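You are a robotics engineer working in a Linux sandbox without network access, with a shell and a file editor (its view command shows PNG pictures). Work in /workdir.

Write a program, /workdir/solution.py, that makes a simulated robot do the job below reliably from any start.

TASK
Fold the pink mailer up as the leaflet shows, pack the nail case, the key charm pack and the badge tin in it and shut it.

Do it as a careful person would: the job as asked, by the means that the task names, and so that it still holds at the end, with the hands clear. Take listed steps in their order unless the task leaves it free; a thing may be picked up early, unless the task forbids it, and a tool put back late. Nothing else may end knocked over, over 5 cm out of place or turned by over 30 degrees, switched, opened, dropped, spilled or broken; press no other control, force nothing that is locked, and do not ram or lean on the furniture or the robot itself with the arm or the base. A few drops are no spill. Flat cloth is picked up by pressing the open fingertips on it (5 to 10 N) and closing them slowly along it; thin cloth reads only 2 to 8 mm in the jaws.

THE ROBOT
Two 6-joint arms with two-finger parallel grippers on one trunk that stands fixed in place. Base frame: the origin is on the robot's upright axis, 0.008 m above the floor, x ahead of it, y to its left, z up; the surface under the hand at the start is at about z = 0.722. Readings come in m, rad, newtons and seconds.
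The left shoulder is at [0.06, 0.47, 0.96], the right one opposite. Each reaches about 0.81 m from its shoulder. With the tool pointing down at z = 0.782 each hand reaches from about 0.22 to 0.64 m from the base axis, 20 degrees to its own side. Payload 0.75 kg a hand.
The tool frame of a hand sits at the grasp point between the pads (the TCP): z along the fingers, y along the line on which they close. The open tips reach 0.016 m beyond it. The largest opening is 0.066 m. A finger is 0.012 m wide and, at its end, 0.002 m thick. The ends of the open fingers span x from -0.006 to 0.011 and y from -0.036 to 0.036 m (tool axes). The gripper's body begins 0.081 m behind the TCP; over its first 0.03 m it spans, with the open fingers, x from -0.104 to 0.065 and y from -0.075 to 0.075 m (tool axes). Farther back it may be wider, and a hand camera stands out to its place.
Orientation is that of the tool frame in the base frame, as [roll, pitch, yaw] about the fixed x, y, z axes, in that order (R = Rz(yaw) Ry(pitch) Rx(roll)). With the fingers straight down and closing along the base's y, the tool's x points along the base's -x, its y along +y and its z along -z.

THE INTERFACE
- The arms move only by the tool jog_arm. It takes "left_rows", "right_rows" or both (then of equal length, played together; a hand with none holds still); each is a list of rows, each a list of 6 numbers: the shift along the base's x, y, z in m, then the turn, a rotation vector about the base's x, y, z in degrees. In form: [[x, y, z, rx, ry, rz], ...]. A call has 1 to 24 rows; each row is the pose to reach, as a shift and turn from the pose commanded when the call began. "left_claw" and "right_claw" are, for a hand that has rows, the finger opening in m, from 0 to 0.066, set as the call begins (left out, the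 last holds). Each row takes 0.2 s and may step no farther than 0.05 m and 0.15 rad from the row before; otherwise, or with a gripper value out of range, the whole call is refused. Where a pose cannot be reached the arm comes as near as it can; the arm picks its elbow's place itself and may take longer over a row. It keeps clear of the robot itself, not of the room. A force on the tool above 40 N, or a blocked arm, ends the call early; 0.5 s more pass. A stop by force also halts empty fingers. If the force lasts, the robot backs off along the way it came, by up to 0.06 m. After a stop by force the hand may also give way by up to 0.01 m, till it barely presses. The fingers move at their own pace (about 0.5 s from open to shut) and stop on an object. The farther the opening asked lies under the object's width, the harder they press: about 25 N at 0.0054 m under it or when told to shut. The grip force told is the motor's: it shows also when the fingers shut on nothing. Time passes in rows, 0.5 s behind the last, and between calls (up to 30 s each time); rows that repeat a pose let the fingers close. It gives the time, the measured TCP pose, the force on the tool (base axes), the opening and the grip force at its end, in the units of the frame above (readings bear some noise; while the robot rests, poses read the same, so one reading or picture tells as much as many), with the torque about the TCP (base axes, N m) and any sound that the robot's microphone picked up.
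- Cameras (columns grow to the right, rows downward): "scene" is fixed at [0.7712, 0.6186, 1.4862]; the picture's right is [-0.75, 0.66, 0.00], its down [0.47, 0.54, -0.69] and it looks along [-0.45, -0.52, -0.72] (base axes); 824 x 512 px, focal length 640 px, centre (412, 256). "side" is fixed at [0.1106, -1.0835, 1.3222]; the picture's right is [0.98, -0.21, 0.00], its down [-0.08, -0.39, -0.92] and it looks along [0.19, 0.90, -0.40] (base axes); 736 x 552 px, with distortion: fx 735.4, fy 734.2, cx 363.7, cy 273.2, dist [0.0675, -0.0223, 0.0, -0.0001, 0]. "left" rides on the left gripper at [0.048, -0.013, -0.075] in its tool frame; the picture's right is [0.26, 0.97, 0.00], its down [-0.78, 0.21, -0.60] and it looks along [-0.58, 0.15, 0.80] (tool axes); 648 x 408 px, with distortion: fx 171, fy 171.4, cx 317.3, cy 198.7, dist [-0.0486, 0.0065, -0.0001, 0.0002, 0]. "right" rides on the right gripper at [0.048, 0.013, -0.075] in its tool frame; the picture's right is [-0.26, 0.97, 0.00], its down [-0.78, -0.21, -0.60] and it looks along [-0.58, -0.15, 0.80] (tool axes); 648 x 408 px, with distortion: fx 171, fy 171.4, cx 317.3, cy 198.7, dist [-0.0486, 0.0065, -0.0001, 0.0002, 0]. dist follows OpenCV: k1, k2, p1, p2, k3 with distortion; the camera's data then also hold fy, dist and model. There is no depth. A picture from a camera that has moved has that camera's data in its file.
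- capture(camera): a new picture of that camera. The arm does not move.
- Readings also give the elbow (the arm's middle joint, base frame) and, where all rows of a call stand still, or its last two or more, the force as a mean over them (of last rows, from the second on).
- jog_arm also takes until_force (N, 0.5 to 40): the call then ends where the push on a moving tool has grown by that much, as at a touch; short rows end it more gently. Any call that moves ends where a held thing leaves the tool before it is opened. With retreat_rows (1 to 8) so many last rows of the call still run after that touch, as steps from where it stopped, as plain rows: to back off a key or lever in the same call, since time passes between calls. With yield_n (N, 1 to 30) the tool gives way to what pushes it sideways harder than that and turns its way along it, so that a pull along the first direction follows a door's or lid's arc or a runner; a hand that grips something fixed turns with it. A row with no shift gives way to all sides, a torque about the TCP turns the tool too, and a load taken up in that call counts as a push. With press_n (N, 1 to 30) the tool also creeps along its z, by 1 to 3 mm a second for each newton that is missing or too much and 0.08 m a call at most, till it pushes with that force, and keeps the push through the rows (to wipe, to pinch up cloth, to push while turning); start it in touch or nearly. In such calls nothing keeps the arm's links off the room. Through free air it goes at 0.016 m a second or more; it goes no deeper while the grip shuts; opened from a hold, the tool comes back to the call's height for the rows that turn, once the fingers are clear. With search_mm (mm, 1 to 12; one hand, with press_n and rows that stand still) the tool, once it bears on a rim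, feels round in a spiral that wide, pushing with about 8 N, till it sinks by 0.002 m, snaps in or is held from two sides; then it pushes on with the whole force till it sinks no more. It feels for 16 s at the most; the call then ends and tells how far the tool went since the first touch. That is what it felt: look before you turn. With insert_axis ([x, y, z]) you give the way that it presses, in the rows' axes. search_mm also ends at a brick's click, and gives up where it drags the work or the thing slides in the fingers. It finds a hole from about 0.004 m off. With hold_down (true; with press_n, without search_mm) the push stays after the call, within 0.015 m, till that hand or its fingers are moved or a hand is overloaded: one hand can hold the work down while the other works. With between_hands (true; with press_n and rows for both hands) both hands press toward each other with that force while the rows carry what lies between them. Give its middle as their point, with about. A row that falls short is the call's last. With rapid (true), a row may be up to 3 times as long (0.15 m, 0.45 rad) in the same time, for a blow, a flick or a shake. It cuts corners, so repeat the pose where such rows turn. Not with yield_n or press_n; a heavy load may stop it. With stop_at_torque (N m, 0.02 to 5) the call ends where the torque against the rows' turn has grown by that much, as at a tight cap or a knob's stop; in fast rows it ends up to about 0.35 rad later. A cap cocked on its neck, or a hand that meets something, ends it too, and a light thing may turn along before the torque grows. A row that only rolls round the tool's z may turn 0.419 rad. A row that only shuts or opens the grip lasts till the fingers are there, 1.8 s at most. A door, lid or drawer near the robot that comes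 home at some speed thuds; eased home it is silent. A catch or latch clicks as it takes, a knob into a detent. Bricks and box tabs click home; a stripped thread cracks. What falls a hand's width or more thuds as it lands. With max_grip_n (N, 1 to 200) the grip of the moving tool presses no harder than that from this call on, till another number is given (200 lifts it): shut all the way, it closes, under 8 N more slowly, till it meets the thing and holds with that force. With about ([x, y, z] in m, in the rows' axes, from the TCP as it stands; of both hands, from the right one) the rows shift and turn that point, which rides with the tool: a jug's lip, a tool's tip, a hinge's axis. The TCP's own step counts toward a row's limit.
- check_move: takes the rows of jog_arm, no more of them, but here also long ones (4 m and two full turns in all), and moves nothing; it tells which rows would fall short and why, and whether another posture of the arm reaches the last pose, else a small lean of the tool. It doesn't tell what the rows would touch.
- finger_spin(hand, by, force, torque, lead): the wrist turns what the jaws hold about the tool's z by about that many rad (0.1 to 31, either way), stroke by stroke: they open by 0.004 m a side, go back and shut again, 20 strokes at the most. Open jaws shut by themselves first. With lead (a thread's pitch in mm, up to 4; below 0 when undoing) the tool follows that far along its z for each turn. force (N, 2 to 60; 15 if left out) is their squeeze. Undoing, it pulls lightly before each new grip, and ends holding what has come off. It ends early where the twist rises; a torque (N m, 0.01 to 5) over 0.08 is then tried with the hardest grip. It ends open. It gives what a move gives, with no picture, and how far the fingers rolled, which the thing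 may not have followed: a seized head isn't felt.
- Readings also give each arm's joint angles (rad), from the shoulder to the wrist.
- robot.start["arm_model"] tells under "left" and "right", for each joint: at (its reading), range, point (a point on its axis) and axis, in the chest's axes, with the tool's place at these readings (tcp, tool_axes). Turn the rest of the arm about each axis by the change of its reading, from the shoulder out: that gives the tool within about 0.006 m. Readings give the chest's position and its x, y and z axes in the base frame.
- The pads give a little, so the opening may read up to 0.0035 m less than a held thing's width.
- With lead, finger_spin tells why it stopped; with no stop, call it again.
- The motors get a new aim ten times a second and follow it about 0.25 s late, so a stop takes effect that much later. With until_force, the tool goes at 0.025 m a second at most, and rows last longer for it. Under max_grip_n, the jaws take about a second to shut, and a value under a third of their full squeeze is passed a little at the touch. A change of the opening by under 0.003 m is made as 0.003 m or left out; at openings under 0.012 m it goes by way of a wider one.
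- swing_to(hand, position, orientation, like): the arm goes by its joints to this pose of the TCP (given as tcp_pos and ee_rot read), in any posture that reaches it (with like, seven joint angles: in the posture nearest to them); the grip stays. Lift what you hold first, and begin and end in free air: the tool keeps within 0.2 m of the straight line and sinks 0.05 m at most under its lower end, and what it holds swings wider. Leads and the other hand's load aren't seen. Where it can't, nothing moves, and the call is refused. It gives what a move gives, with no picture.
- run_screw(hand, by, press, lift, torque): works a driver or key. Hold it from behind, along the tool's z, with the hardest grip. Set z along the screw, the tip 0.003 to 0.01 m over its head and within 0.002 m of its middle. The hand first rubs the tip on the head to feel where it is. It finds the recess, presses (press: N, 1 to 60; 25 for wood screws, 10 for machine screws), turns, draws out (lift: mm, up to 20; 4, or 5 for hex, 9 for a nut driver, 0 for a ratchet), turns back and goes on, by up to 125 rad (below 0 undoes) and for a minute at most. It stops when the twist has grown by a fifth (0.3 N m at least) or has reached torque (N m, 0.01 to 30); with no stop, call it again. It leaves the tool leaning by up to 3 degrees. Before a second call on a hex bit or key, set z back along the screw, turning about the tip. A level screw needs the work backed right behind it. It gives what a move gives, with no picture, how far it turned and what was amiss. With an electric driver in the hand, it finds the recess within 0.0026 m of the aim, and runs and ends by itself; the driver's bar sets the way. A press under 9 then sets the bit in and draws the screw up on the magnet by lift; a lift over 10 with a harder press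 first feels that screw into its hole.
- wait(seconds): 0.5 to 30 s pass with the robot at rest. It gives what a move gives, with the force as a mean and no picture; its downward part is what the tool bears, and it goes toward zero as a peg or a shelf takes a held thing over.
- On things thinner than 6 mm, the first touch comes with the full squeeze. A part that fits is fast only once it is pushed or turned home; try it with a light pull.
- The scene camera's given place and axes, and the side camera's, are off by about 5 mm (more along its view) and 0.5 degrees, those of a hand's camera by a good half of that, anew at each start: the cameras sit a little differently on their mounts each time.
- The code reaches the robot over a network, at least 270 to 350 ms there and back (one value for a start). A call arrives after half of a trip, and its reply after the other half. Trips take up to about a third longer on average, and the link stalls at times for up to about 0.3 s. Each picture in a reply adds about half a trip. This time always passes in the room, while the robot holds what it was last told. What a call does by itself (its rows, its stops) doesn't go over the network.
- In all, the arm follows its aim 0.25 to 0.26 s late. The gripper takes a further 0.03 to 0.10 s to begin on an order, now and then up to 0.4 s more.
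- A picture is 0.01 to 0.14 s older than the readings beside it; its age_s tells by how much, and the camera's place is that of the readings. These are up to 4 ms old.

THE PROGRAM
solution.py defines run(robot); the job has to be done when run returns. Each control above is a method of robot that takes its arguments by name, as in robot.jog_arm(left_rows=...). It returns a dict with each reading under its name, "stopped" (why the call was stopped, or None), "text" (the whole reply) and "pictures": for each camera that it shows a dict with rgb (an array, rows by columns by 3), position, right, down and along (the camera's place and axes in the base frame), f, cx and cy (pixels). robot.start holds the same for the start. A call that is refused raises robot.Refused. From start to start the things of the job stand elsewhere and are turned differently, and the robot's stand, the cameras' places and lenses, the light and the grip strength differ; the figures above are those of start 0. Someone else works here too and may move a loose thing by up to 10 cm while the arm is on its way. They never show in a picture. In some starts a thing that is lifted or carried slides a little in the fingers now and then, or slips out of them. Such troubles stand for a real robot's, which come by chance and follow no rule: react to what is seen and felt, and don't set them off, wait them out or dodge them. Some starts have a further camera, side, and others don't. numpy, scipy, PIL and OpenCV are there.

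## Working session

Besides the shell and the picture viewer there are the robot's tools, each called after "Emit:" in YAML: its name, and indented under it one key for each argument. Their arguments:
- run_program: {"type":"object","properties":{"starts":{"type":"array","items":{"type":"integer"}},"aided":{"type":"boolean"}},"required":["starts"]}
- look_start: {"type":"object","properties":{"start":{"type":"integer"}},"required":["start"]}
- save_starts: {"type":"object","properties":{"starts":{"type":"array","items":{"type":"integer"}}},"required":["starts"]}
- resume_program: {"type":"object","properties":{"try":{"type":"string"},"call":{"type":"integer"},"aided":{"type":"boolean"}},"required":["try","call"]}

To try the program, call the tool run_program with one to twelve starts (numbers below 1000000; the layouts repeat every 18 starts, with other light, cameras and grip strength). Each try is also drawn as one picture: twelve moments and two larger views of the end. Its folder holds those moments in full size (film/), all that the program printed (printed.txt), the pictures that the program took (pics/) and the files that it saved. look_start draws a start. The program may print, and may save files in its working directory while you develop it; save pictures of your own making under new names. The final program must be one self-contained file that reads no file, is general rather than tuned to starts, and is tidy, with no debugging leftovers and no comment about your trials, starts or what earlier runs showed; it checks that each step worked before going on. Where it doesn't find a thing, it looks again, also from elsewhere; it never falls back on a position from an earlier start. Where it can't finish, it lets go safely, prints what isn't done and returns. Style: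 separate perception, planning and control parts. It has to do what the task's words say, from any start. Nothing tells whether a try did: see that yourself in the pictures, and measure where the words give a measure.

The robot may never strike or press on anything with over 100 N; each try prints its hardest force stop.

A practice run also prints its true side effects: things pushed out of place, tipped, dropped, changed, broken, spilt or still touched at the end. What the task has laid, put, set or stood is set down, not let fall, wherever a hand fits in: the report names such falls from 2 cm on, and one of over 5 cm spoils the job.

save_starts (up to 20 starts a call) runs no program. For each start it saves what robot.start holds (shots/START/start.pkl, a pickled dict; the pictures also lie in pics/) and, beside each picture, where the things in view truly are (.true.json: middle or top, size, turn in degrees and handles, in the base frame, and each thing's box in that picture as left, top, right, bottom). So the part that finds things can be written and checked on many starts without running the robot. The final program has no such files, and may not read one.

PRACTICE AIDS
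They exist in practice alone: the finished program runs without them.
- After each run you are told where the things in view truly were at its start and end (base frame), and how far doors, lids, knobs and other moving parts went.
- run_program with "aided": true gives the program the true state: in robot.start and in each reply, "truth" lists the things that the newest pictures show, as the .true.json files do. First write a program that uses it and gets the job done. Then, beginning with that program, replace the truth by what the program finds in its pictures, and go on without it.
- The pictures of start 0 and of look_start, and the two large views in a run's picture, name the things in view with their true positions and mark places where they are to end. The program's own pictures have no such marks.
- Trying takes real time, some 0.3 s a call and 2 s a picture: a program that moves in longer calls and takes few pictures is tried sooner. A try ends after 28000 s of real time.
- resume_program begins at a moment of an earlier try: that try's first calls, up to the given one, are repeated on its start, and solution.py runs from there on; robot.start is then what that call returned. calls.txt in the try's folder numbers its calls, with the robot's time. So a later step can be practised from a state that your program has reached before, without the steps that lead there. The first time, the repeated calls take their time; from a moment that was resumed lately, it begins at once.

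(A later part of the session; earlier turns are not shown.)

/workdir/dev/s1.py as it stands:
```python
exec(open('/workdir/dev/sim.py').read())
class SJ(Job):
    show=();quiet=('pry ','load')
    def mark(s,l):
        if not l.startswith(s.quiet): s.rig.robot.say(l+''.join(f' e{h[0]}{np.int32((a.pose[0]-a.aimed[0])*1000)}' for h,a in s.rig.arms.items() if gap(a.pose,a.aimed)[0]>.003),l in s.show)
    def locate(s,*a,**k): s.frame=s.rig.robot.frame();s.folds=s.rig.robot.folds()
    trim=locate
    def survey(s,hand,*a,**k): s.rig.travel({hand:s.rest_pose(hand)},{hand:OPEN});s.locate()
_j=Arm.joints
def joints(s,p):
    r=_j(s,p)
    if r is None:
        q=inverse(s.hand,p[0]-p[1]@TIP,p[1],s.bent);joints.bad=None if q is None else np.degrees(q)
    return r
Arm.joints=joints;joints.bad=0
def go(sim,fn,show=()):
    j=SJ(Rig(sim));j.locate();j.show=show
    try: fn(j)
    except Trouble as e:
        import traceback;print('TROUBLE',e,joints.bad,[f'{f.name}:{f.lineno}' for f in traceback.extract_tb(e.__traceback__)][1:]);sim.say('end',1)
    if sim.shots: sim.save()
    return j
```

```bash
cd /workdir && cat src/40_vision.py src/50_plan.py
```

```text
# ----------------------------------------------------------------------------
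# Perception: cameras, the flat blank's outline, and the arms' calibration on it
# ----------------------------------------------------------------------------

ALIKE_POINTS = 6


class View:
    """A picture with its camera."""

    def __init__(self, picture, name):
        self.name = name
        self.rgb = np.asarray(picture["rgb"], np.uint8)
        self.smooth = cv2.GaussianBlur(self.rgb.astype(np.float32), (0, 0), 0.7)
        self.place = np.array(picture["position"], float)
        self.axes = Rotation.from_matrix(np.array([picture[k] for k in ("right", "down", "along")]).T).as_matrix()
        self.focal = np.array([picture["f"], picture.get("fy", picture["f"])], float)
        self.centre = np.array([picture["cx"], picture["cy"]], float)
        self.dist = np.array(picture.get("dist", np.zeros(5)), float)

    def ride(self, arm):
        self.q = arm.q
        self.seat = (arm.tool.T @ (self.place - arm.tcp), arm.tool.T @ self.axes)
        self.place, self.axes = self.carried(arm.offset, arm.mount)

    def carried(self, offset, mount):
        tcp, tool = forward(self.name, self.q + offset)
        return tcp + tool @ (self.seat[0] + mount[:3]), tool @ exp_rot(mount[3:]) @ self.seat[1]

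    def project(self, points):
        """Pixels of base-frame points; nan outside the lens."""
        d = (points - self.place) @ self.axes
        depth = np.where(np.hypot(d[..., 0], d[..., 1]) < 2.7 * d[..., 2], d[..., 2], np.nan)
        x, y = d[..., 0] / depth, d[..., 1] / depth
        k1, k2, p1, p2, k3 = self.dist
        r = x * x + y * y
        gain = 1 + r * (k1 + r * (k2 + r * k3))
        bent = [x * gain + 2 * p1 * x * y + p2 * (r + 2 * x * x), y * gain + p1 * (r + 2 * y * y) + 2 * p2 * x * y]
        return np.stack(bent, -1) * self.focal + self.centre

    def rays(self, pixels):
        """Base-frame directions through these pixels."""
        ideal = bent = (np.asarray(pixels, float) - self.centre) / self.focal
        k1, k2, _, _, k3 = self.dist
        for _ in range(8):
            r = np.minimum((ideal ** 2).sum(-1, keepdims=True), 7.3)
            ideal = bent / (1 + r * (k1 + r * (k2 + r * k3)))
        return unit(np.concatenate([ideal, np.ones_like(r)], -1) @ self.axes.T)


def sample_image(image, pixels):
    """Values of a float picture at a 2-d array of pixels; nan outside it."""
    grid = np.nan_to_num(pixels, nan=-99).astype(np.float32)
    return cv2.remap(image, grid, None, cv2.INTER_LINEAR, borderValue=(np.nan,) * 4)


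class Frame:
    """Where the mailer lies: the middle of its base, on the table, and its heading in degrees."""

    def __init__(self, origin, heading):
        self.origin = np.array(origin, float)
        self.heading = heading
        self.axes = rz(heading)

    def world(self, local):
        return self.origin + np.asarray(local, float) @ self.axes.T * MM

    def local(self, world):
        return (world - self.origin) @ self.axes / MM

    def pose(self, local, tool=DOWN):
        return self.world(local), self.axes @ tool

    def toward(self, goal, share):
        return Frame(self.origin + (goal.origin - self.origin) * share,
                     self.heading + (goal.heading - self.heading) * share)


def unit(vectors):
    return vectors / np.maximum(np.linalg.norm(vectors, axis=-1, keepdims=True), 1e-12)


def profiles(view, points, tangents, steps):
    """Picture normals of edges at these points, and the picture's values at so many px along them."""
    pixels = view.project(points)
    along = unit(view.project(points + tangents * 1e-4) - pixels)
    across = np.c_[-along[:, 1], along[:, 0]]
    return across, sample_image(view.smooth, pixels[:, None] + across[:, None] * steps[:, None])


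def peaks(rows):
    """Index and height of each row's highest value, and how far between samples its true peak lies."""
    rows = np.nan_to_num(rows, nan=-99)
    i, k = np.arange(len(rows)), rows[:, 1:-1].argmax(1) + 1
    bend = np.minimum(rows[i, k - 1] - 2 * rows[i, k] + rows[i, k + 1], -1e-6)
    return k, rows[i, k], 0.5 * np.clip((rows[i, k - 1] - rows[i, k + 1]) / bend, -2, 2)


def rim_offsets(view, frame, folds, reach):
    """Finds the mailer's outline near its expected place.

    Gives points, picture normals, offsets in px, and how the points move with each crease.
    """
    r, t = frames = stacked_frames(folds)
    eye = frame.local(view.place)
    own = r[RIM_PANELS]
    points = np.einsum("nij,nj->ni", own, RIM_POINTS) + t[RIM_PANELS]
    normals = np.einsum("nij,nj->ni", own, RIM_NORMALS)
    sight = unit(points - eye)
    face = own[:, :, 2] * -np.sign((own[:, :, 2] * sight).sum(1, keepdims=True))
    points += face * CARD / 2 * ((sight * normals).sum(1, keepdims=True) > 0)
    tangents = np.cross(face, normals)
    aside = unit(np.cross(sight, tangents)) / view.focal[0]
    sight = unit(points - eye)
    shown = meets_card(frames, eye, sight - 4 * aside)
    for pixels in (2, 4, 3 + reach / 2):
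        shown &= ~meets_card(frames, eye, sight + pixels * aside)
    steps = np.arange(-reach - 3, reach + 3.01, 0.5)
    across, colour = profiles(view, frame.world(points), tangents @ frame.axes.T, steps)
    pink, light = colour[..., 0] - colour[..., 1], colour.max(2)
    k, drop, fraction = peaks(pink[:, 4:-8] - pink[:, 8:-4])
    i = np.arange(len(k))
    good = (drop > 12) & (light[i, k + 12] > 0.4 * light[i, k]) & (pink[i, k + 12] < 0.4 * pink[i, k])
    good &= shown & (pink[i, k] > 15)
    pivots = np.einsum("pij,pj->pi", r[1:], CREASE_POINTS) + t[1:]
    levers = np.cross(np.einsum("pij,pj->pi", r[1:], CREASE_AXES), points[good, None] - pivots)
    levers = levers * HANGS_ON[RIM_PANELS[good], :, None] @ frame.axes.T * np.radians(MM)
    return frame.world(points[good]), across[good], (steps[k + 6] + fraction / 2)[good], levers


FINGER_EDGES = np.array([[[12.5, 10.2, -4], [8.1, 2.8, 16]], [[8.1, 0, 16], [-1.4, 0, 16]],
                         [[-1.4, 0, 16], [-8.3, 1.85, -4]]])


def finger_offsets(view, width, reach):
    """As rim_offsets, for the open fingertips' dark outline; the view stands in the tool's frame."""
    share = np.linspace(0.12, 0.88, 7)[:, None, None]
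    spans = FINGER_EDGES[:, 1] - FINGER_EDGES[:, 0]
    points = (FINGER_EDGES[:, 0] + spans * share).reshape(-1, 3) + [0, width / 2, 0]
    tangents = np.tile(unit(spans), (len(share), 1))
    points, tangents = np.r_[points, points * [1, -1, 1]] * MM, np.r_[tangents, tangents * [-1, 1, -1]]
    steps = np.arange(-reach - 2, reach + 2.01, 0.5)
    across, colour = profiles(view, points, tangents, steps)
    light = colour.mean(2)
    k, rise, fraction = peaks(light[:, 4:] - light[:, :-4])
    good = rise > 12
    return points[good], across[good], (steps[k + 2] + fraction / 2)[good], np.zeros((good.sum(), 0, 3))


def fit_camera(view, finder, reaches, spread):
    """Moves the view's camera, and the finder's own unknowns, till the finder's edges fit.

    Gives those unknowns, the information matrix and the number of edge points that agree.
    """
    place, axes = view.place, view.axes
    prior = np.diag(1 / np.square(spread))
    state = np.zeros(len(spread))
    for reach in reaches:
        points, across, offsets, levers = finder(reach, state[6:])
        pixels = view.project(points)
        pull = np.nan_to_num([((view.project(points + e) - pixels) * across).sum(1) / 1e-5 for e in np.eye(3) * 1e-5]).T
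        slopes = np.c_[-pull, np.cross(pull, points - view.place), np.einsum("ni,nki->nk", pull, levers)]
        step, scale = np.zeros(len(state)), max(0.5, reach / 5)
        for _ in range(6):
            weights = (1 + ((offsets - slopes @ step) / scale) ** 2) ** -1.5 / scale ** 2 / ALIKE_POINTS
            information = slopes.T @ (slopes * weights[:, None])
            step = np.linalg.solve(information + prior, slopes.T @ (weights * offsets) - prior @ state)
        state = state + step
        view.place, view.axes = place + state[:3], exp_rot(state[3:6]) @ axes
    return state[6:], information + prior * 1e-3, int(np.sum(abs(offsets - slopes @ step) < 0.8))


def fit_camera_to_blank(view, frame, reaches=(24, 20, 16, 12, 9, 7, 5, 4, 3, 3)):
    spread = np.r_[[0.05] * 3, [0.25] * 3, [0.01] * len(CREASES)]
    _, information, support = fit_camera(view, lambda reach, _: rim_offsets(view, frame, {}, reach), reaches, spread)
    return information[:6, :6], support


def fit_mount(view, width):
    """How a hand's camera sits off its told seat, from its own fingertips: (twist, information, support)."""
    own = copy.copy(view)
    own.place, own.axes = view.seat
    _, information, support = fit_camera(own, lambda reach, _: finger_offsets(own, width, reach),
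                                         (16, 12, 8, 5, 3, 2), [0.01] * 3 + [0.012] * 3)
    return np.r_[own.place - view.seat[0], log_rot(own.axes @ view.seat[1].T)], information, support


def solve_calibration(fits, mounts, frame):
    """Joint offsets and camera seats of both arms, and the blank's frame, from views fitted to it."""
    roots = [np.linalg.cholesky(information / 2).T for _, information in fits]
    spread = np.r_[np.tile(np.r_[np.radians([1.5, 1, 1, 4, 3, 4]), [0.003] * 3, np.radians([0.3] * 3)], 2),
                   0.03, 0.03, 0.02, 0.1]

    def misfits(x):
        turn, out = rot(2, x[27]), []
        for (view, _), root in zip(fits, roots):
            own = x[:12] if view.name == "left" else x[12:24]
            place, axes = view.carried(own[:6], own[6:])
            place = turn.T @ (place - frame.origin - x[24:27]) + frame.origin
            out.append(root @ np.r_[place - view.place, log_rot(turn.T @ axes @ view.axes.T)])
        return np.array(out)

    def seats(x):
        return np.concatenate([np.linalg.cholesky(mounts[hand][1] * 3).T @ (own - mounts[hand][0])
                               for hand, own in zip(HANDS, (x[6:12], x[18:24]))])

    weights, x = np.ones(len(fits)), np.zeros(28)
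    for _ in range(4):
        x = least_squares(lambda y: np.r_[(misfits(y) * weights[:, None]).ravel(), seats(y), y / spread], x,
                          x_scale=spread, method="lm").x
        errors = np.linalg.norm(misfits(x), axis=1)
        weights = 1 / (1 + (errors / max(4.0, 2 * np.median(errors))) ** 2)
    return x[:24].reshape(2, 2, 6), Frame(frame.origin + x[24:27], frame.heading + np.degrees(x[27])), errors


def tint(colour):
    """Redness and blueness against green, which shade leaves much the same."""
    return np.log((colour[..., [0, 2]] + 6) / (colour[..., 1:2] + 6))


class Outline:
    """Rays through a picture that vote for card (1) or against it (-1); dark ones may show an arm and don't vote."""

    def __init__(self, view, pink, middle, count=2500):
        height, width = view.rgb.shape[:2]
        pixels = np.mgrid[2:width:3, 2:height:3].reshape(2, -1).T
        rays, colour = view.rays(pixels), view.smooth[pixels[:, 1], pixels[:, 0]]
        off, light = tint(colour) - pink, colour.max(1)
        card = (off[:, 0] > np.where(light > 248, -0.27, -0.14)) & (off[:, 0] < 0.36) & (abs(off[:, 1]) < 0.22)
        ahead = (middle[2] - view.place[2]) / np.minimum(rays[:, 2], -1e-3)
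        near = np.linalg.norm(view.place + rays * ahead[:, None] - middle, axis=1) < 0.45
        near &= colour.min(1) < 225
        lit = np.flatnonzero(near & (light > np.where(card, 0.33, 0.42) * np.percentile(light, 85)))
        chosen = np.random.default_rng(0).permutation(lit)[:count]
        self.eye, self.rays, self.votes = view.place, rays[chosen], np.where(card[chosen], 1, -1)

    def covered(self, frame, frames):
        return meets_card(frames, frame.local(self.eye), self.rays @ frame.axes)

    def score(self, frame, frames):
        return int(self.votes[self.covered(frame, frames)].sum())

    def agreement(self, frame, folds):
        votes = self.votes[self.covered(frame, stacked_frames(folds))]
        return np.sum(votes > 0) / (len(votes) + 5)

    def climb(self, frame, folds, steps):
        """Shifts and turns the frame, by steps of so many mm, as long as the outline fits better."""
        frames = stacked_frames(folds)
        best = self.score(frame, frames)
        ways = [np.array(way) - 1 for way in np.ndindex(3, 3, 3) if 0 < np.abs(np.array(way) - 1).sum() < 3]
        for step in steps:
            for _ in range(8):
                before = best
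                for way in ways:
                    other = Frame(frame.world([*way[:2] * step, 0]), frame.heading + way[2] * step / 2.2)
                    score = self.score(other, frames)
                    if score > best + 2:
                        frame, best = other, score
                if best == before:
                    break
        return frame, best

    def sweep(self, frame, folds, name, span):
        """The angle within the span at which a flap fits best."""
        angles = np.arange(span[0], span[1] + 1, 4.0)
        scores = [self.score(frame, stacked_frames({**folds, name: a})) for a in angles]
        return angles[np.argmax(scores - abs(angles - folds.get(name, 0)) * 0.05)]


def fit_mailer(view, pink, frame, folds, spans, pivot, searches=((), (24, 12, 6, 3))):
    """The mailer's frame and folds as one picture shows them, truest at the pivot; None if it doesn't fit.

    The creases named in spans may stand anywhere within them, the others about as the folds say.
    """
    outline = Outline(view, pink, frame.origin)
    spread = np.r_[[0.01] * 3, 0.008, 0.008, 0.1,
                   [12 if name in spans else 3 if abs(folds.get(name, 0)) > 3 else 0.7 for name in CREASES]]
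    fits = []
    for steps in searches:
        start, angles = outline.climb(frame, folds, steps)[0], dict(folds)
        for name, span in spans.items():
            angles[name] = outline.sweep(start, angles, name, span)
        angles = np.array([angles.get(name, 0) for name in CREASES])
        own = copy.copy(view)
        change, _, support = fit_camera(
            own, lambda reach, by: rim_offsets(own, start, dict(zip(CREASES, angles + by)), reach),
            (16, 12, 9, 7, 5, 4, 3, 3), spread)
        turn = view.axes @ own.axes.T
        heading = start.heading + np.degrees(log_rot(turn)[2])
        lever = start.local(own.place + (pivot - view.place) @ turn)
        found = Frame(pivot - rz(heading) @ lever * MM, heading), dict(zip(CREASES, angles + change))
        fits.append((support, outline.agreement(*found), *found))
    return max(fits, key=lambda fit: fit[0] * fit[1] ** 4)


# ----------------------------------------------------------------------------
# Planning: fingertip poses for each fold. They are laid out for the left hand
# and the mailer's left half; a Side mirrors them for the right.
# ----------------------------------------------------------------------------

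U, V, UP = np.eye(3)
ENDS = {"front": -1, "back": 1}


def sin(degrees):
    return np.sin(np.radians(degrees))


def cos(degrees):
    return np.cos(np.radians(degrees))


def leaning(out=0, ahead=0):
    """The way from the fingertips to the wrist of a hand that leans to its own side and toward the lid."""
    return rx(-out) @ ry(ahead) @ UP


def on_panel(name, folds, u, v, out=0):
    """Where a point of the flat blank comes to lie; out is its distance from the mid-plane, toward the outside."""
    r, t = panel_frames(folds)[name]
    return r @ [u, v, -out] + t


class Side:
    """The mailer's frame as one hand sees it, with v growing toward that hand."""

    def __init__(self, frame, hand):
        self.frame = frame
        self.flip = np.diag([1.0, SIDE[hand], 1.0])

    def pose(self, place, back, jaw, finger=0):
        """The jaws close along jaw; the point that lies finger mm along it from their middle comes to place."""
        z = -unit(np.asarray(back, float))
        y = unit(jaw - z * (z @ jaw))
        return self.frame.pose(self.flip @ (place - y * finger), self.flip @ np.c_[np.cross(y, z), y, z] @ self.flip)

    def shifted(self, pose, by):
        return pose[0] + self.frame.axes @ self.flip @ by * MM, pose[1]

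    def place(self, pose, finger=0):
        return self.flip @ self.frame.local(pose[0] + pose[1][:, 1] * self.flip[1, 1] * finger * MM)


def backed_off(pose, back=0, up=0):
    return pose[0] + (UP * up - pose[1][:, 2] * back) * MM, pose[1]


def lever(side, crease, outward, jaw, width, angle, dip=1.9, lean=0):
    """One fingertip on a crease and the other one dip mm lower, at the flap's cut edge; the hand turns with the flap."""
    turn = angle - np.degrees(dip / width)
    back = UP * cos(turn) - outward * sin(turn)
    along = outward * cos(turn) + UP * sin(turn)
    aside = abs(np.cross(outward, UP))
    place = np.r_[crease, CARD - 0.5] + outward + back * 5 * abs(sin(lean))
    sign = jaw @ outward
    return side.pose(place, back * cos(lean) + aside * sin(lean), along * sign, -sign * width / 2)


def under_edge(edge, outward, slope, depth, half):
    """Where a fingertip stands that reaches so deep under a flap's edge, along the given slope."""
    return edge + outward * (half * sin(slope) - depth * cos(slope)) - UP * (half * cos(slope) + depth * sin(slope))


def back_ear_grip(side, wall, ear=None, radius=22, finger=0):
    """A pinch on the back ear; the ear is turned so that the hand stays above the table at every angle of the wall."""
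    name = "left back ear"
    folds = {"back": wall, name: np.interp(wall, (20, 80, 95, 162), (44, 0, 0, -40))}
    r = panel_frames(folds)[name][0]
    place = on_panel(name, folds if ear is None else {name: ear}, 98, EAR_V + radius)
    return side.pose(place, r @ [cos(66), sin(66), 0], -r[:, 2], finger)


def front_wall_push(side, wall):
    """The outer fingertip of the half-open claw on the front wall's outside."""
    edge = on_panel("front", {"front": wall}, -LID_U, -76)
    place = under_edge(edge, -U, max(wall, 65), 15, 1.5)
    return side.pose(place, leaning(16, -np.interp(wall, (30, 60, 165), (20, 26, 40))), U, -28)


def front_wall_grip(side, wall):
    """The jaws astride the front wall's upper edge."""
    r = ry(wall)
    return side.pose(on_panel("front", {"front": wall}, -BASE_U - 36, 58), r @ [-cos(20), sin(20), 0], -r[:, 2])


def side_folds(outer, top, inner):
    return {"left outer": outer, "left top": top, "left inner": inner}


def ear_push(side, wall_name, wall, ear):
    """The leading fingertip on the outside of an ear of a standing wall.

    It begins low, where it doesn't tip the wall over; at the back the hand then ducks under the wing.
    """
    name, end = f"left {wall_name} ear", ENDS[wall_name]
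    late = np.interp(ear, (50, 100), (0, 1))
    place = on_panel(name, {wall_name: wall, name: ear}, (BASE_U + 13 + 18 * late) * end, EAR_V + 46 - 9 * late, 4)
    turn = rz(np.interp(ear, (0, 80), (-18 * (end > 0), 0)))
    return side.pose(place, turn @ leaning(48 + (15 if end > 0 else -18) * late, 4), turn @ U, -23 * end)


def ear_pinch(side, wall_name, wall, width):
    """One fingertip on a wall's outside and the other one on its ear, which is folded toward it."""
    end = ENDS[wall_name]
    place = on_panel(wall_name, {wall_name: wall}, 90 * end, EAR_V - 23, CARD / 2)
    return side.pose(place, leaning(63 if end > 0 else 30, 4), U, width / 2 * end)


def side_wall_grip(side, outer, slope):
    """A pinch on the inner wall's cut edge; slope is that wall's angle from the table."""
    top = (slope - outer - 20) / 3
    place = on_panel("left inner", side_folds(outer, top, 2 * top + 20), -4, INNER_V + 46)
    return side.pose(place, leaning(min(90 - slope, 48), np.interp(slope, (50, 80), (6, -4))), V)


def side_wall_press(side, angles, depth):
    """The outer fingertip of the open claw on the inner wall; the hand leans to the front, clear of the lid."""
    place = on_panel("left inner", side_folds(*angles), -4, INNER_V + depth, 2) + UP * 2
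    return side.pose(place, leaning(10, -29), V, 30)


def side_wall_roll(side, angles):
    """The inner fingertip on the inner wall; the other one comes down behind the outer wall: (pose, opening)."""
    roll = angles[1] + angles[2]
    place = on_panel("left inner", side_folds(*angles), -23, INNER_V + np.interp(roll, (60, 100), (46, 51)), 2)
    lean = np.interp(roll, (100, 155), (16, -5))
    width = min(OPEN, (BASE_V + 2 - place[1]) / cos(lean)) if roll > 100 else OPEN
    return side.pose(place, leaning(lean, -5), -V, width / 2), width
```

```bash
cd /workdir && cat src/60_job.py dev/devlib.py dev/build.sh dev/e15.py dev/e13.py dev/o dev/ed.py
```

```text
# ----------------------------------------------------------------------------
# The job, step by step
# ----------------------------------------------------------------------------

OTHER = {"left": "right", "right": "left"}


class Job:

    def __init__(self, rig):
        self.rig = rig
        self.frame = None
        self.folds = dict.fromkeys(CREASES, 0.0)
        self.pink = {}
        self.holds = {}

    def side(self, hand):
        return Side(self.frame, hand)

    def mark(self, label):
        pass

    def rest_pose(self, hand):
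        return self.side(hand).pose((-25, 195, 235), leaning(8), U)

    def survey(self, hand, spans=None):
        """Looks from the hand's own side where the mailer is and how its flaps stand."""
        rig = self.rig
        rig.travel({hand: self.rest_pose(hand)}, {hand: OPEN}, dwell=1)
        if rig[hand].adrift:
            rig.anchor(hand)
        support, agreement, frame, folds = fit_mailer(rig.look(hand), self.pink[hand], self.frame, self.folds,
                                                      spans or {}, self.frame.origin)
        self.frame, self.folds = Frame(np.r_[frame.origin[:2], self.frame.origin[2]], frame.heading), folds
        return support, agreement

    def trim(self, hand):
        """Corrects the mailer's place for a hand that is close to its work."""
        tips = self.rig[hand].pose[0]
        support, agreement, frame, _ = fit_mailer(self.rig.look(hand), self.pink[hand], self.frame, self.folds, {},
                                                  tips, [()])
        self.frame = frame
        return support, agreement

    def approach(self, hand, pose, claw, back=0, up=0):
        """Comes from the hand's own side to a pose that lies back and up from the given one."""
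        near = backed_off(pose, back, up)
        over = (np.r_[near[0][:2], max(near[0][2], self.frame.origin[2] + 0.1)], pose[1])
        if self.rig[hand].adrift:
            self.rig.anchor(hand)
        self.rig.travel({hand: [(self.rest_pose(hand)[0], pose[1]), over, near]}, {hand: claw}, dwell=1)

    def leave(self, hand, back=0, up=0, claw=None):
        """Lets go and goes back to the hand's own side."""
        arm = self.rig[hand]
        if arm.push.any():
            self.rig.press({hand: 0})
        if claw is not None:
            self.rig.claw(hand, claw)
        near = backed_off(arm.aimed, back, up)
        over = (np.r_[near[0][:2], max(near[0][2], self.frame.origin[2] + 0.1)], near[1])
        self.rig.move({hand: [near, over, (self.rest_pose(hand)[0], near[1])]})

    def hold_down(self, hand, u, v, lean=30, width=OPEN, jaw=U):
        """Sets both fingertips on the flat card and keeps pressing."""
        back = leaning(lean) if jaw[0] else leaning(0, -lean)
        pose = self.side(hand).pose((u, v, CARD - 0.5 + 5 * sin(lean)), back, jaw)
        self.approach(hand, pose, width, back=50)
        self.rig.move({hand: backed_off(pose, up=6)})
        self.rig.move({hand: pose}, 0.02)
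        self.rig.press({hand: 18})

    def lever(self, hand, name, crease, outward, length, jaw, roll, goal, lean=0):
        """Turns a flat flap up by pinching it from its crease to its cut edge, till it rests at the goal angle."""
        rig, arm = self.rig, self.rig[hand]
        wide = min(OPEN, length + 6)

        def grip(width, turn):
            return lever(self.side(hand), crease - outward[:2] * min(rest / 3, 3), outward, jaw, width, turn, lean=lean)

        rest = self.folds[name]
        self.approach(hand, grip(wide, 0), wide, up=25)
        for _ in range(5):
            rest = self.folds[name]
            self.trim(hand)
            rig.move({hand: backed_off(grip(wide, 0), up=5)}, 0.05)
            rig.move({hand: grip(wide, 0)}, 0.02)
            rig.press({hand: 18})
            span = length * cos(rest) - 1
            rig.move({hand: grip(span, 0.5)}, 0.005, claws={hand: 0}, max_grip_n=10, dwell=6)
            self.mark("pry C")
            for turn in np.linspace(0, roll, 5)[1:]:
                if arm.joints(grip(span, turn)) is None:
                    break
                rig.move({hand: grip(span, turn)}, turn_speed=0.25)
                self.mark(f"pry {turn:.0f}")
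                if arm.width < span - 9:
                    break
                self.folds[name] = max(rest, rest_angle(rest + turn) - 2)
            arm.push = np.zeros(3)
            rig.move({hand: backed_off(arm.aimed, up=4)}, 0.01, claws={hand: wide}, max_grip_n=200, dwell=1)
            rig.move({hand: [backed_off(arm.aimed, up=15), backed_off(grip(wide, 0), up=45)]})
            self.mark("levered")
            if self.folds[name] >= goal:
                return
        raise Trouble(f"the {name} flap would not lift")

    def shift(self, hand, goal):
        """Drags the mailer to the goal with one hand's fingertips."""
        self.hold_down(hand, -18, 40, 22)
        self.rig.press({hand: 12})
        self.slide(goal, [hand])
        self.leave(hand, up=40)
        self.survey(hand)

    def slide(self, goal, hands=HANDS):
        """Takes the mailer along to a new place with the hands that hold it."""
        steps = int(abs(goal.heading - self.frame.heading) / 6) + 1
        frames = [self.frame.toward(goal, (k + 1) / steps) for k in range(steps)]
        self.rig.move({h: [f.pose(self.frame.local(self.rig[h].aimed[0]), self.frame.axes.T @ self.rig[h].aimed[1])
                           for f in frames] for h in hands}, 0.05, 0.3)
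        self.frame = goal

    def raise_back_wall(self, goal):
        rig = self.rig
        self.lever("left", "left back ear", (84, EAR_V), V, 54.5, V, 44, 14, lean=-18)
        self.leave("left")
        self.hold_down("right", 0, 60)
        self.survey("left", {"left back ear": (0, 60)})
        rig.bend_wrist("left", -1)
        side = self.side("left")
        scoop = [back_ear_grip(side, 0, ear, radius, 15) for ear, radius in ((2, 68), (2, 49), (15, 44), (28, 32))]
        rig.travel({"left": [backed_off(scoop[0], 40, 50), backed_off(scoop[0], up=10)]}, {"left": 30})
        rig.move({"left": scoop + [back_ear_grip(side, 0)]}, 0.04)
        rig.claw("left", 0)
        self.mark("ear gripped")

        def turn(*angles, **options):
            rig.move({"left": [back_ear_grip(self.side("left"), a) for a in np.linspace(*angles, 9)[1:]]},
                     turn_speed=0.4, **options)
            self.mark(f"back {angles[1]}")

        turn(0, 65)
        rig.press({"right": 5})
        self.slide(goal)
        self.mark("slid")
        self.leave("right", back=70)
        self.hold_down("right", 5, 178)
        turn(65, 110)
        turn(110, 166)
        rig.wait(25)
        self.mark("back crept")
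        turn(164, 83)
        rig.claw("left", 30)
        rig.move({"left": backed_off(rig["left"].aimed, 90, 20)})
        rig.bend_wrist("left", 1)
        self.leave("right", back=50)
        self.mark("back done")
        self.survey("left", {"back": (0, 110), "left back ear": (-30, 40), "right back ear": (-30, 10)})

    def raise_front_wall(self):
        rig = self.rig
        self.lever("right", "front", (-BASE_U, 50), -U, WALL, U, 32, 11)
        self.hold_down("right", 24, 115, lean=42, width=0)
        rest = self.folds["front"] - 1

        def push(wall, inward=0):
            side = self.side("left")
            return side.shifted(front_wall_push(side, wall), U * inward)

        self.approach("left", push(rest, -14), 56, up=25)
        self.trim("left")
        rig.move({"left": [push(rest, -14), push(rest, 3)]}, 0.04)
        self.mark("front touched")
        rig.move({"left": [push(a, 3) for a in range(30, 61, 10)]}, 0.04)
        self.mark("front 60")
        rig.move({"left": [push(a) for a in np.linspace(70, 163, 9)]}, 0.06, dwell=5)
        self.mark("front 168")
        rig.move({"left": [push(a) for a in np.linspace(150, 70, 7)]}, 0.08)
        self.leave("left", up=40)
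        self.leave("right", back=50)
        self.mark("front done")
        self.survey("left", {"front": (0, 110)})

    def hold_front_wall(self, hand):
        rig = self.rig
        side = self.holds[hand] = self.side(hand)
        grip = front_wall_grip(side, self.folds["front"])
        self.approach(hand, grip, 30, back=45)
        rig.move({hand: grip}, 0.06)
        rig.move({hand: front_wall_grip(side, 82)}, 0.03, claws={hand: 0}, dwell=2)
        rig.press({hand: 8})
        self.folds["front"] = 82
        self.mark("front held")

    def start_side(self, hand):
        self.lever(hand, hand + " inner", (-10, BASE_V + WALL + 7), V, 60.6, -V, 44, 16)
        self.survey(hand, {hand + " inner": (0, 40)})

    def fold_ear(self, hand, wall):
        """Pushes an ear in and pinches it against its wall, so that it stays square to it."""
        name, side = f"{hand} {wall} ear", self.side(hand)
        angles = np.linspace(min(self.folds[name], -6) - 22, 105, 11)
        path = [ear_push(side, wall, np.interp(a, (0, 50), (self.folds[wall], 84)), a) for a in angles]
        self.approach(hand, path[0], 46, back=45)
        self.rig.move({hand: path}, 0.08)
        self.mark(wall + " ear pushed")
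        upright = 87 if wall == "back" else self.folds[wall]
        for width, angle in ((32, upright - 6), (19, upright - 4), (8, upright), (22, upright)):
            self.rig.move({hand: ear_pinch(side, wall, angle, width)}, 0.06, claws={hand: width})
            if width == 8:
                self.mark("ear pinched")
        wide = ear_pinch(side, wall, upright, 42)
        self.rig.move({hand: [wide, backed_off(wide, 100 if wall == "back" else 55)]}, 0.08, claws={hand: 46})
        self.folds[name] = rest_angle(168)

    def curl_side(self, hand):
        rig, side = self.rig, self.side(hand)
        grip = side_wall_grip(side, 0, 20)
        start = side.shifted(grip, (0, 30, 14))
        self.approach(hand, start, 28, up=20)
        rig.move({hand: [start, grip]}, 0.06)
        rig.claw(hand, 0)
        self.mark("side gripped")
        states = (14, 42), (30, 52), (45, 62), (60, 70), (72, 76), (84, 80)
        rig.move({hand: [side_wall_grip(side, *state) for state in states]}, 0.07)
        self.mark("side lifted")
        rig.move({h: front_wall_grip(held, 90) for h, held in self.holds.items()}, 0.03, claws={hand: 30})
        self.folds["front"] = 90

        def press(*states, **options):
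            rig.move({hand: [side_wall_press(side, state[:3], state[3]) for state in states]}, 0.06, **options)
            self.mark(f"side {states[-1]}")

        press((80, 0, 15, 46), (84, 0, 15, 17), claws={hand: 60})
        press((90, 10, 15, 17), (90, 40, 15, 17), (90, 65, 15, 17))
        press((90, 85, 32, 17))
        press((90, 60, 17, 20), (75, 45, 17, 35), (60, 42, 17, 45), (42, 40, 17, 50))
        rig.move({hand: backed_off(rig[hand].aimed, 40)})
        self.folds.update({hand + " outer": 49, hand + " top": 38, hand + " inner": 24})
        self.survey(hand, {hand + " outer": (0, 70)})

    def lock_side(self, hand):
        rig, side = self.rig, self.side(hand)

        def roll(*states, squeeze=0, **options):
            poses, widths = zip(*(side_wall_roll(side, state) for state in states))
            rig.move({hand: list(poses)}, 0.06, claws={hand: widths[-1] - squeeze}, **options)
            self.mark(f"side {states[-1]}")

        self.approach(hand, side_wall_roll(side, (30, 40, 15))[0], OPEN)
        roll((45, 45, 17), (65, 48, 18), (82, 52, 20), (89, 60, 26), (90, 65, 33))
        for top, inner in ((70, 48), (72, 64), (72, 79), (70, 93)):
            roll((90, top, inner))
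        roll((90, 68, 112), squeeze=12, dwell=5)
        rig.claw(hand, 0, max_grip_n=9)
        rig.press({hand: 22})
        self.mark("dragged down")
        rig.press({hand: 0}, claws={hand: 34}, max_grip_n=200)
        self.mark("released")
        ridge = side.pose((-12, BASE_V - 5, WALL + CARD), leaning(0, -5), -V)
        rig.move({hand: backed_off(ridge, up=14)})
        rig.claw(hand, 0)
        rig.move({hand: ridge}, 0.03)
        rig.press({hand: 15})
        self.mark("ridge pressed")


# ---------------- development aids ----------------
import pickle, os, traceback
np.set_printoptions(precision=1,suppress=True,linewidth=170)
_out=None
def print(*a):
    global _out
    if _out is None: _out=open('out.txt','w')
    _out.write(' '.join(' '.join(map(str,a)).split(' ')).replace('   ',' ').replace('  ',' ')+'\n'); _out.flush()
class Spy:
    def __init__(s,robot):
        s.robot=robot; s.start=robot.start; s.Refused=robot.Refused; s.log=[('start',{},robot.start)]; s.T={}; s.n=0; s.take(robot.start)
    def take(s,r):
        s.fresh={t['name']:t for t in r.get('truth',[])}; s.T.update(s.fresh)
    def __getattr__(s,k):
        def f(**kw):
            r=getattr(s.robot,k)(**kw); s.n+=1; s.log.append((k,kw,r)); s.take(r)
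            extra=[l for l in r['text'].split('\n') if not l.startswith(('time_s','left_','right_','chest','left joints','right joints','stops so','taken'))]
            if extra: print('NOTE',s.n,extra)
            if k=='capture': cv2.imwrite(f"c{s.n:03d}_{kw['camera']}.png",r['pictures'][kw['camera']]['rgb'][...,::-1])
            return r
        return f
    def save(s): pickle.dump(s.log,open('log.pkl','wb'))
    def frame(s):
        m=s.T['pink mailer']; return Frame(np.r_[m['centre'][:2],m['foot_top_z'][0]],m['yaw']+90)
    def angles(s):
        m=s.T.get('pink mailer',{})
        return f"{m.get('centre')} y{m.get('yaw',0)+90} t{m.get('tilt')} "+' '.join(''.join(w[0] for w in n.split()[2:])+('=' if n in s.fresh else '~')+f"{t['now']:.0f}" for n,t in sorted(s.T.items()) if 'now' in t and abs(t['now'])>0.5)
def checkpoint(spy,rig,tag,**k):
    st=dict(arms={h:dict(vars(a)) for h,a in rig.arms.items()},T=spy.T,n=spy.n,**k)
    pickle.dump(st,open(f'ck_{tag}.pkl','wb')); print('CHECKPOINT',tag,'call',spy.n)
def restore(spy,rig):
    import base64
    st=pickle.loads(base64.b64decode(STATE))
    for h in HANDS: vars(rig[h]).update({'adrift':False,**st['arms'][h]})
    spy.T=st['T']; spy.n=st['n']
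    return st
def run(robot):
    spy=Spy(robot)
    try: main(spy)
    except Exception: print(traceback.format_exc())
    finally: spy.save()
CAL=[((60,40,130),(0,0,0)),((130,110,100),(-35,-10,0)),((40,60,100),(-45,0,40)),((60,160,120),(0,20,70)),((60,30,120),(-20,-15,-50)),((80,200,90),(10,-10,30))]
def devcal(spy,rig):
    F=spy.frame()
    for h in HANDS: rig.anchor(h)
    park={h:(np.array([0.33,SIDE[h]*0.36,0.98]),DOWN) for h in HANDS}
    rig.move(park,0.22)
    fits=[];mounts={}
    for h,s in SIDE.items():
        for (u,v,z),(a,b,c) in CAL:
            try: rig.move({h:(F.origin+np.array([u,v*s,z])*MM,rx(a*s)@ry(b)@rz(c*s)@DOWN)},0.22,dwell=2)
            except Trouble as e: print(e); continue
            view=rig.look(h); m=fit_mount(view,rig[h].width); mounts[h]=max(m,mounts.get(h,m),key=lambda e:e[2]); H,n=fit_camera_to_blank(view,F); fits.append((view,H))
        rig.move({h:park[h]},0.22)
    x,F2,err=solve_calibration(fits,mounts,F)
    for h,c in zip(HANDS,x): rig[h].offset,rig[h].mount=c
    print('cal',err,[(m[0][:3]*1000,m[2]) for m in mounts.values()],x[:,1,:3].ravel()*1000)
    return F2
class DJ(Job):
    """job with truth for places; logs at marks"""
    quiet=('pry ','load');skip=();cams=('scene',);old={}
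    def state(s):
        spy=s.rig.robot;m=spy.T['pink mailer'];now={n:t['now'] for n,t in spy.T.items() if 'now' in t}
        ch=' '.join((''.join(w[0] for w in n.split()[2:]))+f'={a:.0f}' for n,a in sorted(now.items()) if abs(a-s.old.get(n,0))>1.5);s.old={n:a if abs(a-s.old.get(n,0))>1.5 else s.old.get(n,0) for n,a in now.items()}
        return f"({m['centre'][0]*1000:.0f},{m['centre'][1]*1000:.0f},{m['yaw']+90:.0f}{' tilt%d'%m['tilt'] if m['tilt'] else ''}){'' if 'pink mailer' in spy.fresh else '?'} {ch}"
    def mark(s,l):
        spy=s.rig.robot
        if l.startswith(s.skip): return
        if l.startswith(s.quiet):
            s.trail=getattr(s,'trail','')+f"{l[4:].replace(' ','')}:{'q%.0f/w%.1f'%max((b.squeeze,b.width) for b in s.rig.arms.values() if b.push.any())} ";return
        if getattr(s,'trail',''): print('  ',s.trail);s.trail=''
        for c in s.cams:
            if c in HANDS or c in s.fixed: spy.capture(camera=c)
        print(spy.n,l,f"t{s.rig.reply['time_s']:.0f}",s.state(),'|',*[f"{h[0]} w{a.width:.0f} q{a.squeeze:.0f} F{np.int32(a.force)} e{np.int32(np.round((a.pose[0]-a.aimed[0])*1000))}" for h,a in s.rig.arms.items() if np.linalg.norm(s.frame.local(a.pose[0]))<265])
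    def seen(s,tag,r):
        spy=s.rig.robot;T=truefolds(spy.fresh);F=spy.frame();return f"{spy.n} {tag} {r and np.round(r,2).tolist()} d{(s.frame.origin-F.origin)*1000} {s.frame.heading-F.heading:.1f} "+' '.join(f"{''.join(w[0] for w in n.split())}:{s.folds[n]:.0f}/{a:.0f}" for n,a in T.items() if abs(s.folds[n]-a)>4)
    def survey(s,*a,**k):
        r=Job.survey(s,*a,**k);print(s.seen('survey',r),s.state());return r
    def trim(s,*a,**k):
        r=Job.trim(s,*a,**k);print(s.seen('trim',r));return r
    def ck(s,tag): checkpoint(s.rig.robot,s.rig,tag,F=(s.frame.origin,s.frame.heading),job={k:v for k,v in vars(s).items() if k in('folds','fixed','pink','old')},holds={h:(a.frame.origin,a.frame.heading) for h,a in s.holds.items()})
def truefolds(T):
    return {n[12:].replace('lid wing','wing').replace('wall top','top').replace(' wall','').replace(' flap',''):t['now'] for n,t in T.items() if 'now' in t}
def begin(spy,cls=None):
    rig=Rig(spy);j=(cls or DJ)(rig)
    if 'STATE' in globals(): st=restore(spy,rig);j.frame=Frame(*st['F']);vars(j).update(st['job']);j.holds={h:Side(Frame(*f),h) for h,f in st.get('holds',{}).items()}
    else: j.fixed=[c for c in spy.start['pictures'] if c not in HANDS];j.frame=devcal(spy,rig);j.ck('cal')
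    j.pink=j.pink or {h:np.array([.39,0]) for h in HANDS};j.folds={**dict.fromkeys(CREASES,0.),**j.folds}
    return j
#!/bin/bash
# build.sh [experiment.py [checkpoint.pkl]]
cd /workdir
cat src/*.py > solution.py
if [ -n "$1" ]; then cat dev/devlib.py $1 >> solution.py; fi
if [ -n "$2" ]; then echo "STATE='$(base64 -w0 $2)'" >> solution.py; fi
python3 -m py_compile solution.py
def main(spy):
    j=begin(spy)
    j.raise_back_wall(Frame((.41,0,j.frame.origin[2]),0)); j.ck('back')
    j.raise_front_wall(); j.ck('front')
    for h in HANDS: j.start_side(h)
    j.hold_front_wall('left'); j.survey('right'); j.ck('held')
    for w in('front','back'): j.fold_ear('right',w)
    j.survey('right',{'back':(55,90)}); j.ck('ears')
    j.curl_side('right'); j.ck('curl')
    j.lock_side('right'); j.ck('lock')
    j.leave('right',up=60,claw=30);j.folds.update({'right '+n:90 for n in('outer','top','inner')});j.survey('right');j.mark('end');j.ck('end')
def main(spy):
    j=begin(spy);j.skip=("front ear","back ear","ear p","side g","side l","side (84","side (90, 65, 15")
    for w in('front','back'): j.fold_ear('right',w)
    j.survey('right',{'back':(55,90)}); j.ck('ears')
    j.curl_side('right'); j.ck('curl')
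    j.lock_side('right'); j.ck('lock')
    j.leave('right',up=60,claw=30);j.folds.update({'right '+n:90 for n in('outer','top','inner')});j.survey('right');j.mark('end');j.ck('end')
#!/bin/bash
cd /workdir; n=$(ls runs | tail -1 | cut -c1-3); for d in runs/${n}_*; do echo "== $d"; cat $d/out.txt | cut -c1-${1:-220}; done
def sub(f,a,b,n=1):
    import glob
    f=(glob.glob(f'/workdir/src/{f}*')+[f])[0]
    s=open(f).read(); assert a in s,(f,a); open(f,'w').write(s.replace(a,b) if n==0 else s.replace(a,b,n))
def put(f,text,after=None):
    """replace (or add) whole defs, given with their indentation"""
    import re,glob
    f=(glob.glob(f'/workdir/src/{f}*')+[f])[0]
    text=text.strip('\n')+'\n';ind=re.match(' *',text).group()
    s=open(f).read()
    def span(name):
        m=re.search(rf'^{ind}(def|class) {name}\b.*\n((({ind} .*)|)\n)*',s,re.M)
        return m and (m.start(),m.start()+len(m.group().rstrip('\n'))+1)
    for part in re.split(rf'^(?={ind}(?:def|class) )',text,flags=re.M)[1:]:
        name=re.match(r' *\w+ (\w+)',part).group(1);part=part.rstrip('\n')+'\n';sp=span(name);gap='\n' if ind else '\n\n'
        if sp: s=s[:sp[0]]+part+s[sp[1]:]
        else:
            e=span(after)[1] if after else len(s.rstrip('\n'))+1
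            s=s[:e]+gap+part+s[e:]
        after=name
    open(f,'w').write(s)
def drop(f,*names):
    import re,glob
    f=(glob.glob(f'/workdir/src/{f}*')+[f])[0];s=open(f).read()
    for name in names:
        s,n=re.subn(rf'^( *)(def|class) {name}\b.*\n(((\1 .*)|)\n)*','',s,count=1,flags=re.M);assert n,name
    open(f,'w').write(s)
```

```bash
cd /workdir && cat dev/cl.py dev/mont.py; wc -l dev/sim.py; cat dev/pf.py | head -60
```

```text
# geometric clearance of planned poses: clear(tag,{hand:(pose,width[,bent])},folds)
exec(open('/workdir/dev/sim.py').read())
sim=Sim((.41,0,0));F=Frame((.41,0,TZ),0);L=Side(F,'left');R=Side(F,'right')
def clear(tag,hands,folds,lim=10):
    m,d=sim.m,sim.d;d.qpos[:7]=[.41,0,TZ+.0015,1,0,0,0];out=[]
    for n in sim.names: d.joint(n).qpos[0]=np.radians(folds.get(n,0))
    for h,(p,w,*b) in hands.items():
        q=inverse(h,p[0]-p[1]@TIP,p[1],*b)
        if q is None: print(tag,h,'out of reach');return
        out.append(f'{h[0]}q{np.int32(np.degrees(q[2:]))}'.replace('  ',' ')+('PLAT' if meets_platform(h,q) else ''))
        for i in range(6): d.joint(f'{h}{i}').qpos[0]=q[i]
        for i in range(2): d.joint(f'{h}f{i}').qpos[0]=w/2000
    mujoco.mj_kinematics(m,d);nm=lambda g:m.geom(g).name.replace('left ','L').replace('right ','R').replace('finger','f')
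    own={h:[g for g in range(m.ngeom) if m.geom_contype[g]==(2 if h=='left' else 4)] for h in hands};rest=[g for g in range(m.ngeom) if m.geom_contype[g]==1]
    for h in hands:
        for a in own[h]:
            for b in rest+(own.get('right',[]) if h=='left' else []):
                x=mujoco.mj_geomDistance(m,d,a,b,.05,None)*1000
                if x!=0 and x<lim+(10 if b not in rest else 0): out.append(f'{nm(a)}/{nm(b)}:{x:.0f}')
    print(tag,*out)
def box_state(left=0,right=0,**k):
    f={'front':90,'back':90}
    for h,s in(('left',left),('right',right)):
        if s>=1: f.update({h+' front ear':90,h+' back ear':90})
        f.update({h+' outer':90,h+' top':90,h+' inner':90} if s==2 else {h+' inner':17})
    return {**f,**{a.replace('_',' '):b for a,b in k.items()}}
import sys,glob,cv2,numpy as np
def montage(ims,cols,out,labels=None):
    h=max(i.shape[0] for i in ims);w=max(i.shape[1] for i in ims)
    M=np.zeros((h*((len(ims)+cols-1)//cols),w*cols,3),np.uint8)
    for k,i in enumerate(ims):
        y,x=k//cols*h,k%cols*w
        M[y:y+i.shape[0],x:x+i.shape[1]]=i
        if labels: cv2.putText(M,labels[k],(x+3,y+14),0,0.5,(0,255,255),1,cv2.LINE_AA)
    cv2.imwrite(out,M)
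if __name__=='__main__':
    cols=int(sys.argv[1]);sc=float(sys.argv[2]);fs=sys.argv[3:]
    crop=None
    if ',' in fs[0]: crop=list(map(int,fs[0].split(',')));fs=fs[1:]
    ims=[cv2.imread(f) for f in fs]
    if crop: ims=[i[crop[1]:crop[3],crop[0]:crop[2]] for i in ims]
    ims=[cv2.resize(i,None,fx=sc,fy=sc,interpolation=cv2.INTER_AREA if sc<1 else cv2.INTER_CUBIC) for i in ims]
    montage(ims,cols,'/workdir/view/a.png',[f.split('/')[-3][-9:]+' '+f.split('/')[-1][:-4] for f in fs])
100 dev/sim.py
# pf.py eN.py "x,y,heading" "{folds}" [show marks] : dry run in the surrogate, prints only trouble and the last state
exec(open('/workdir/dev/s1.py').read())
import io,contextlib
exec(open(sys.argv[1]).read())
SJ.ck=lambda s,t:None
def f(j):
    global begin
    begin=lambda spy:j
    main(None);j.rig.robot.old={};j.rig.robot.say('END')
b=io.StringIO()
with contextlib.redirect_stdout(b): go(Sim(eval(sys.argv[2]),eval(sys.argv[3])),f,sys.argv[4:])
open('/tmp/pf.txt','w').write(b.getvalue());print(*b.getvalue().split('\n')[-3:],sep='\n')
```

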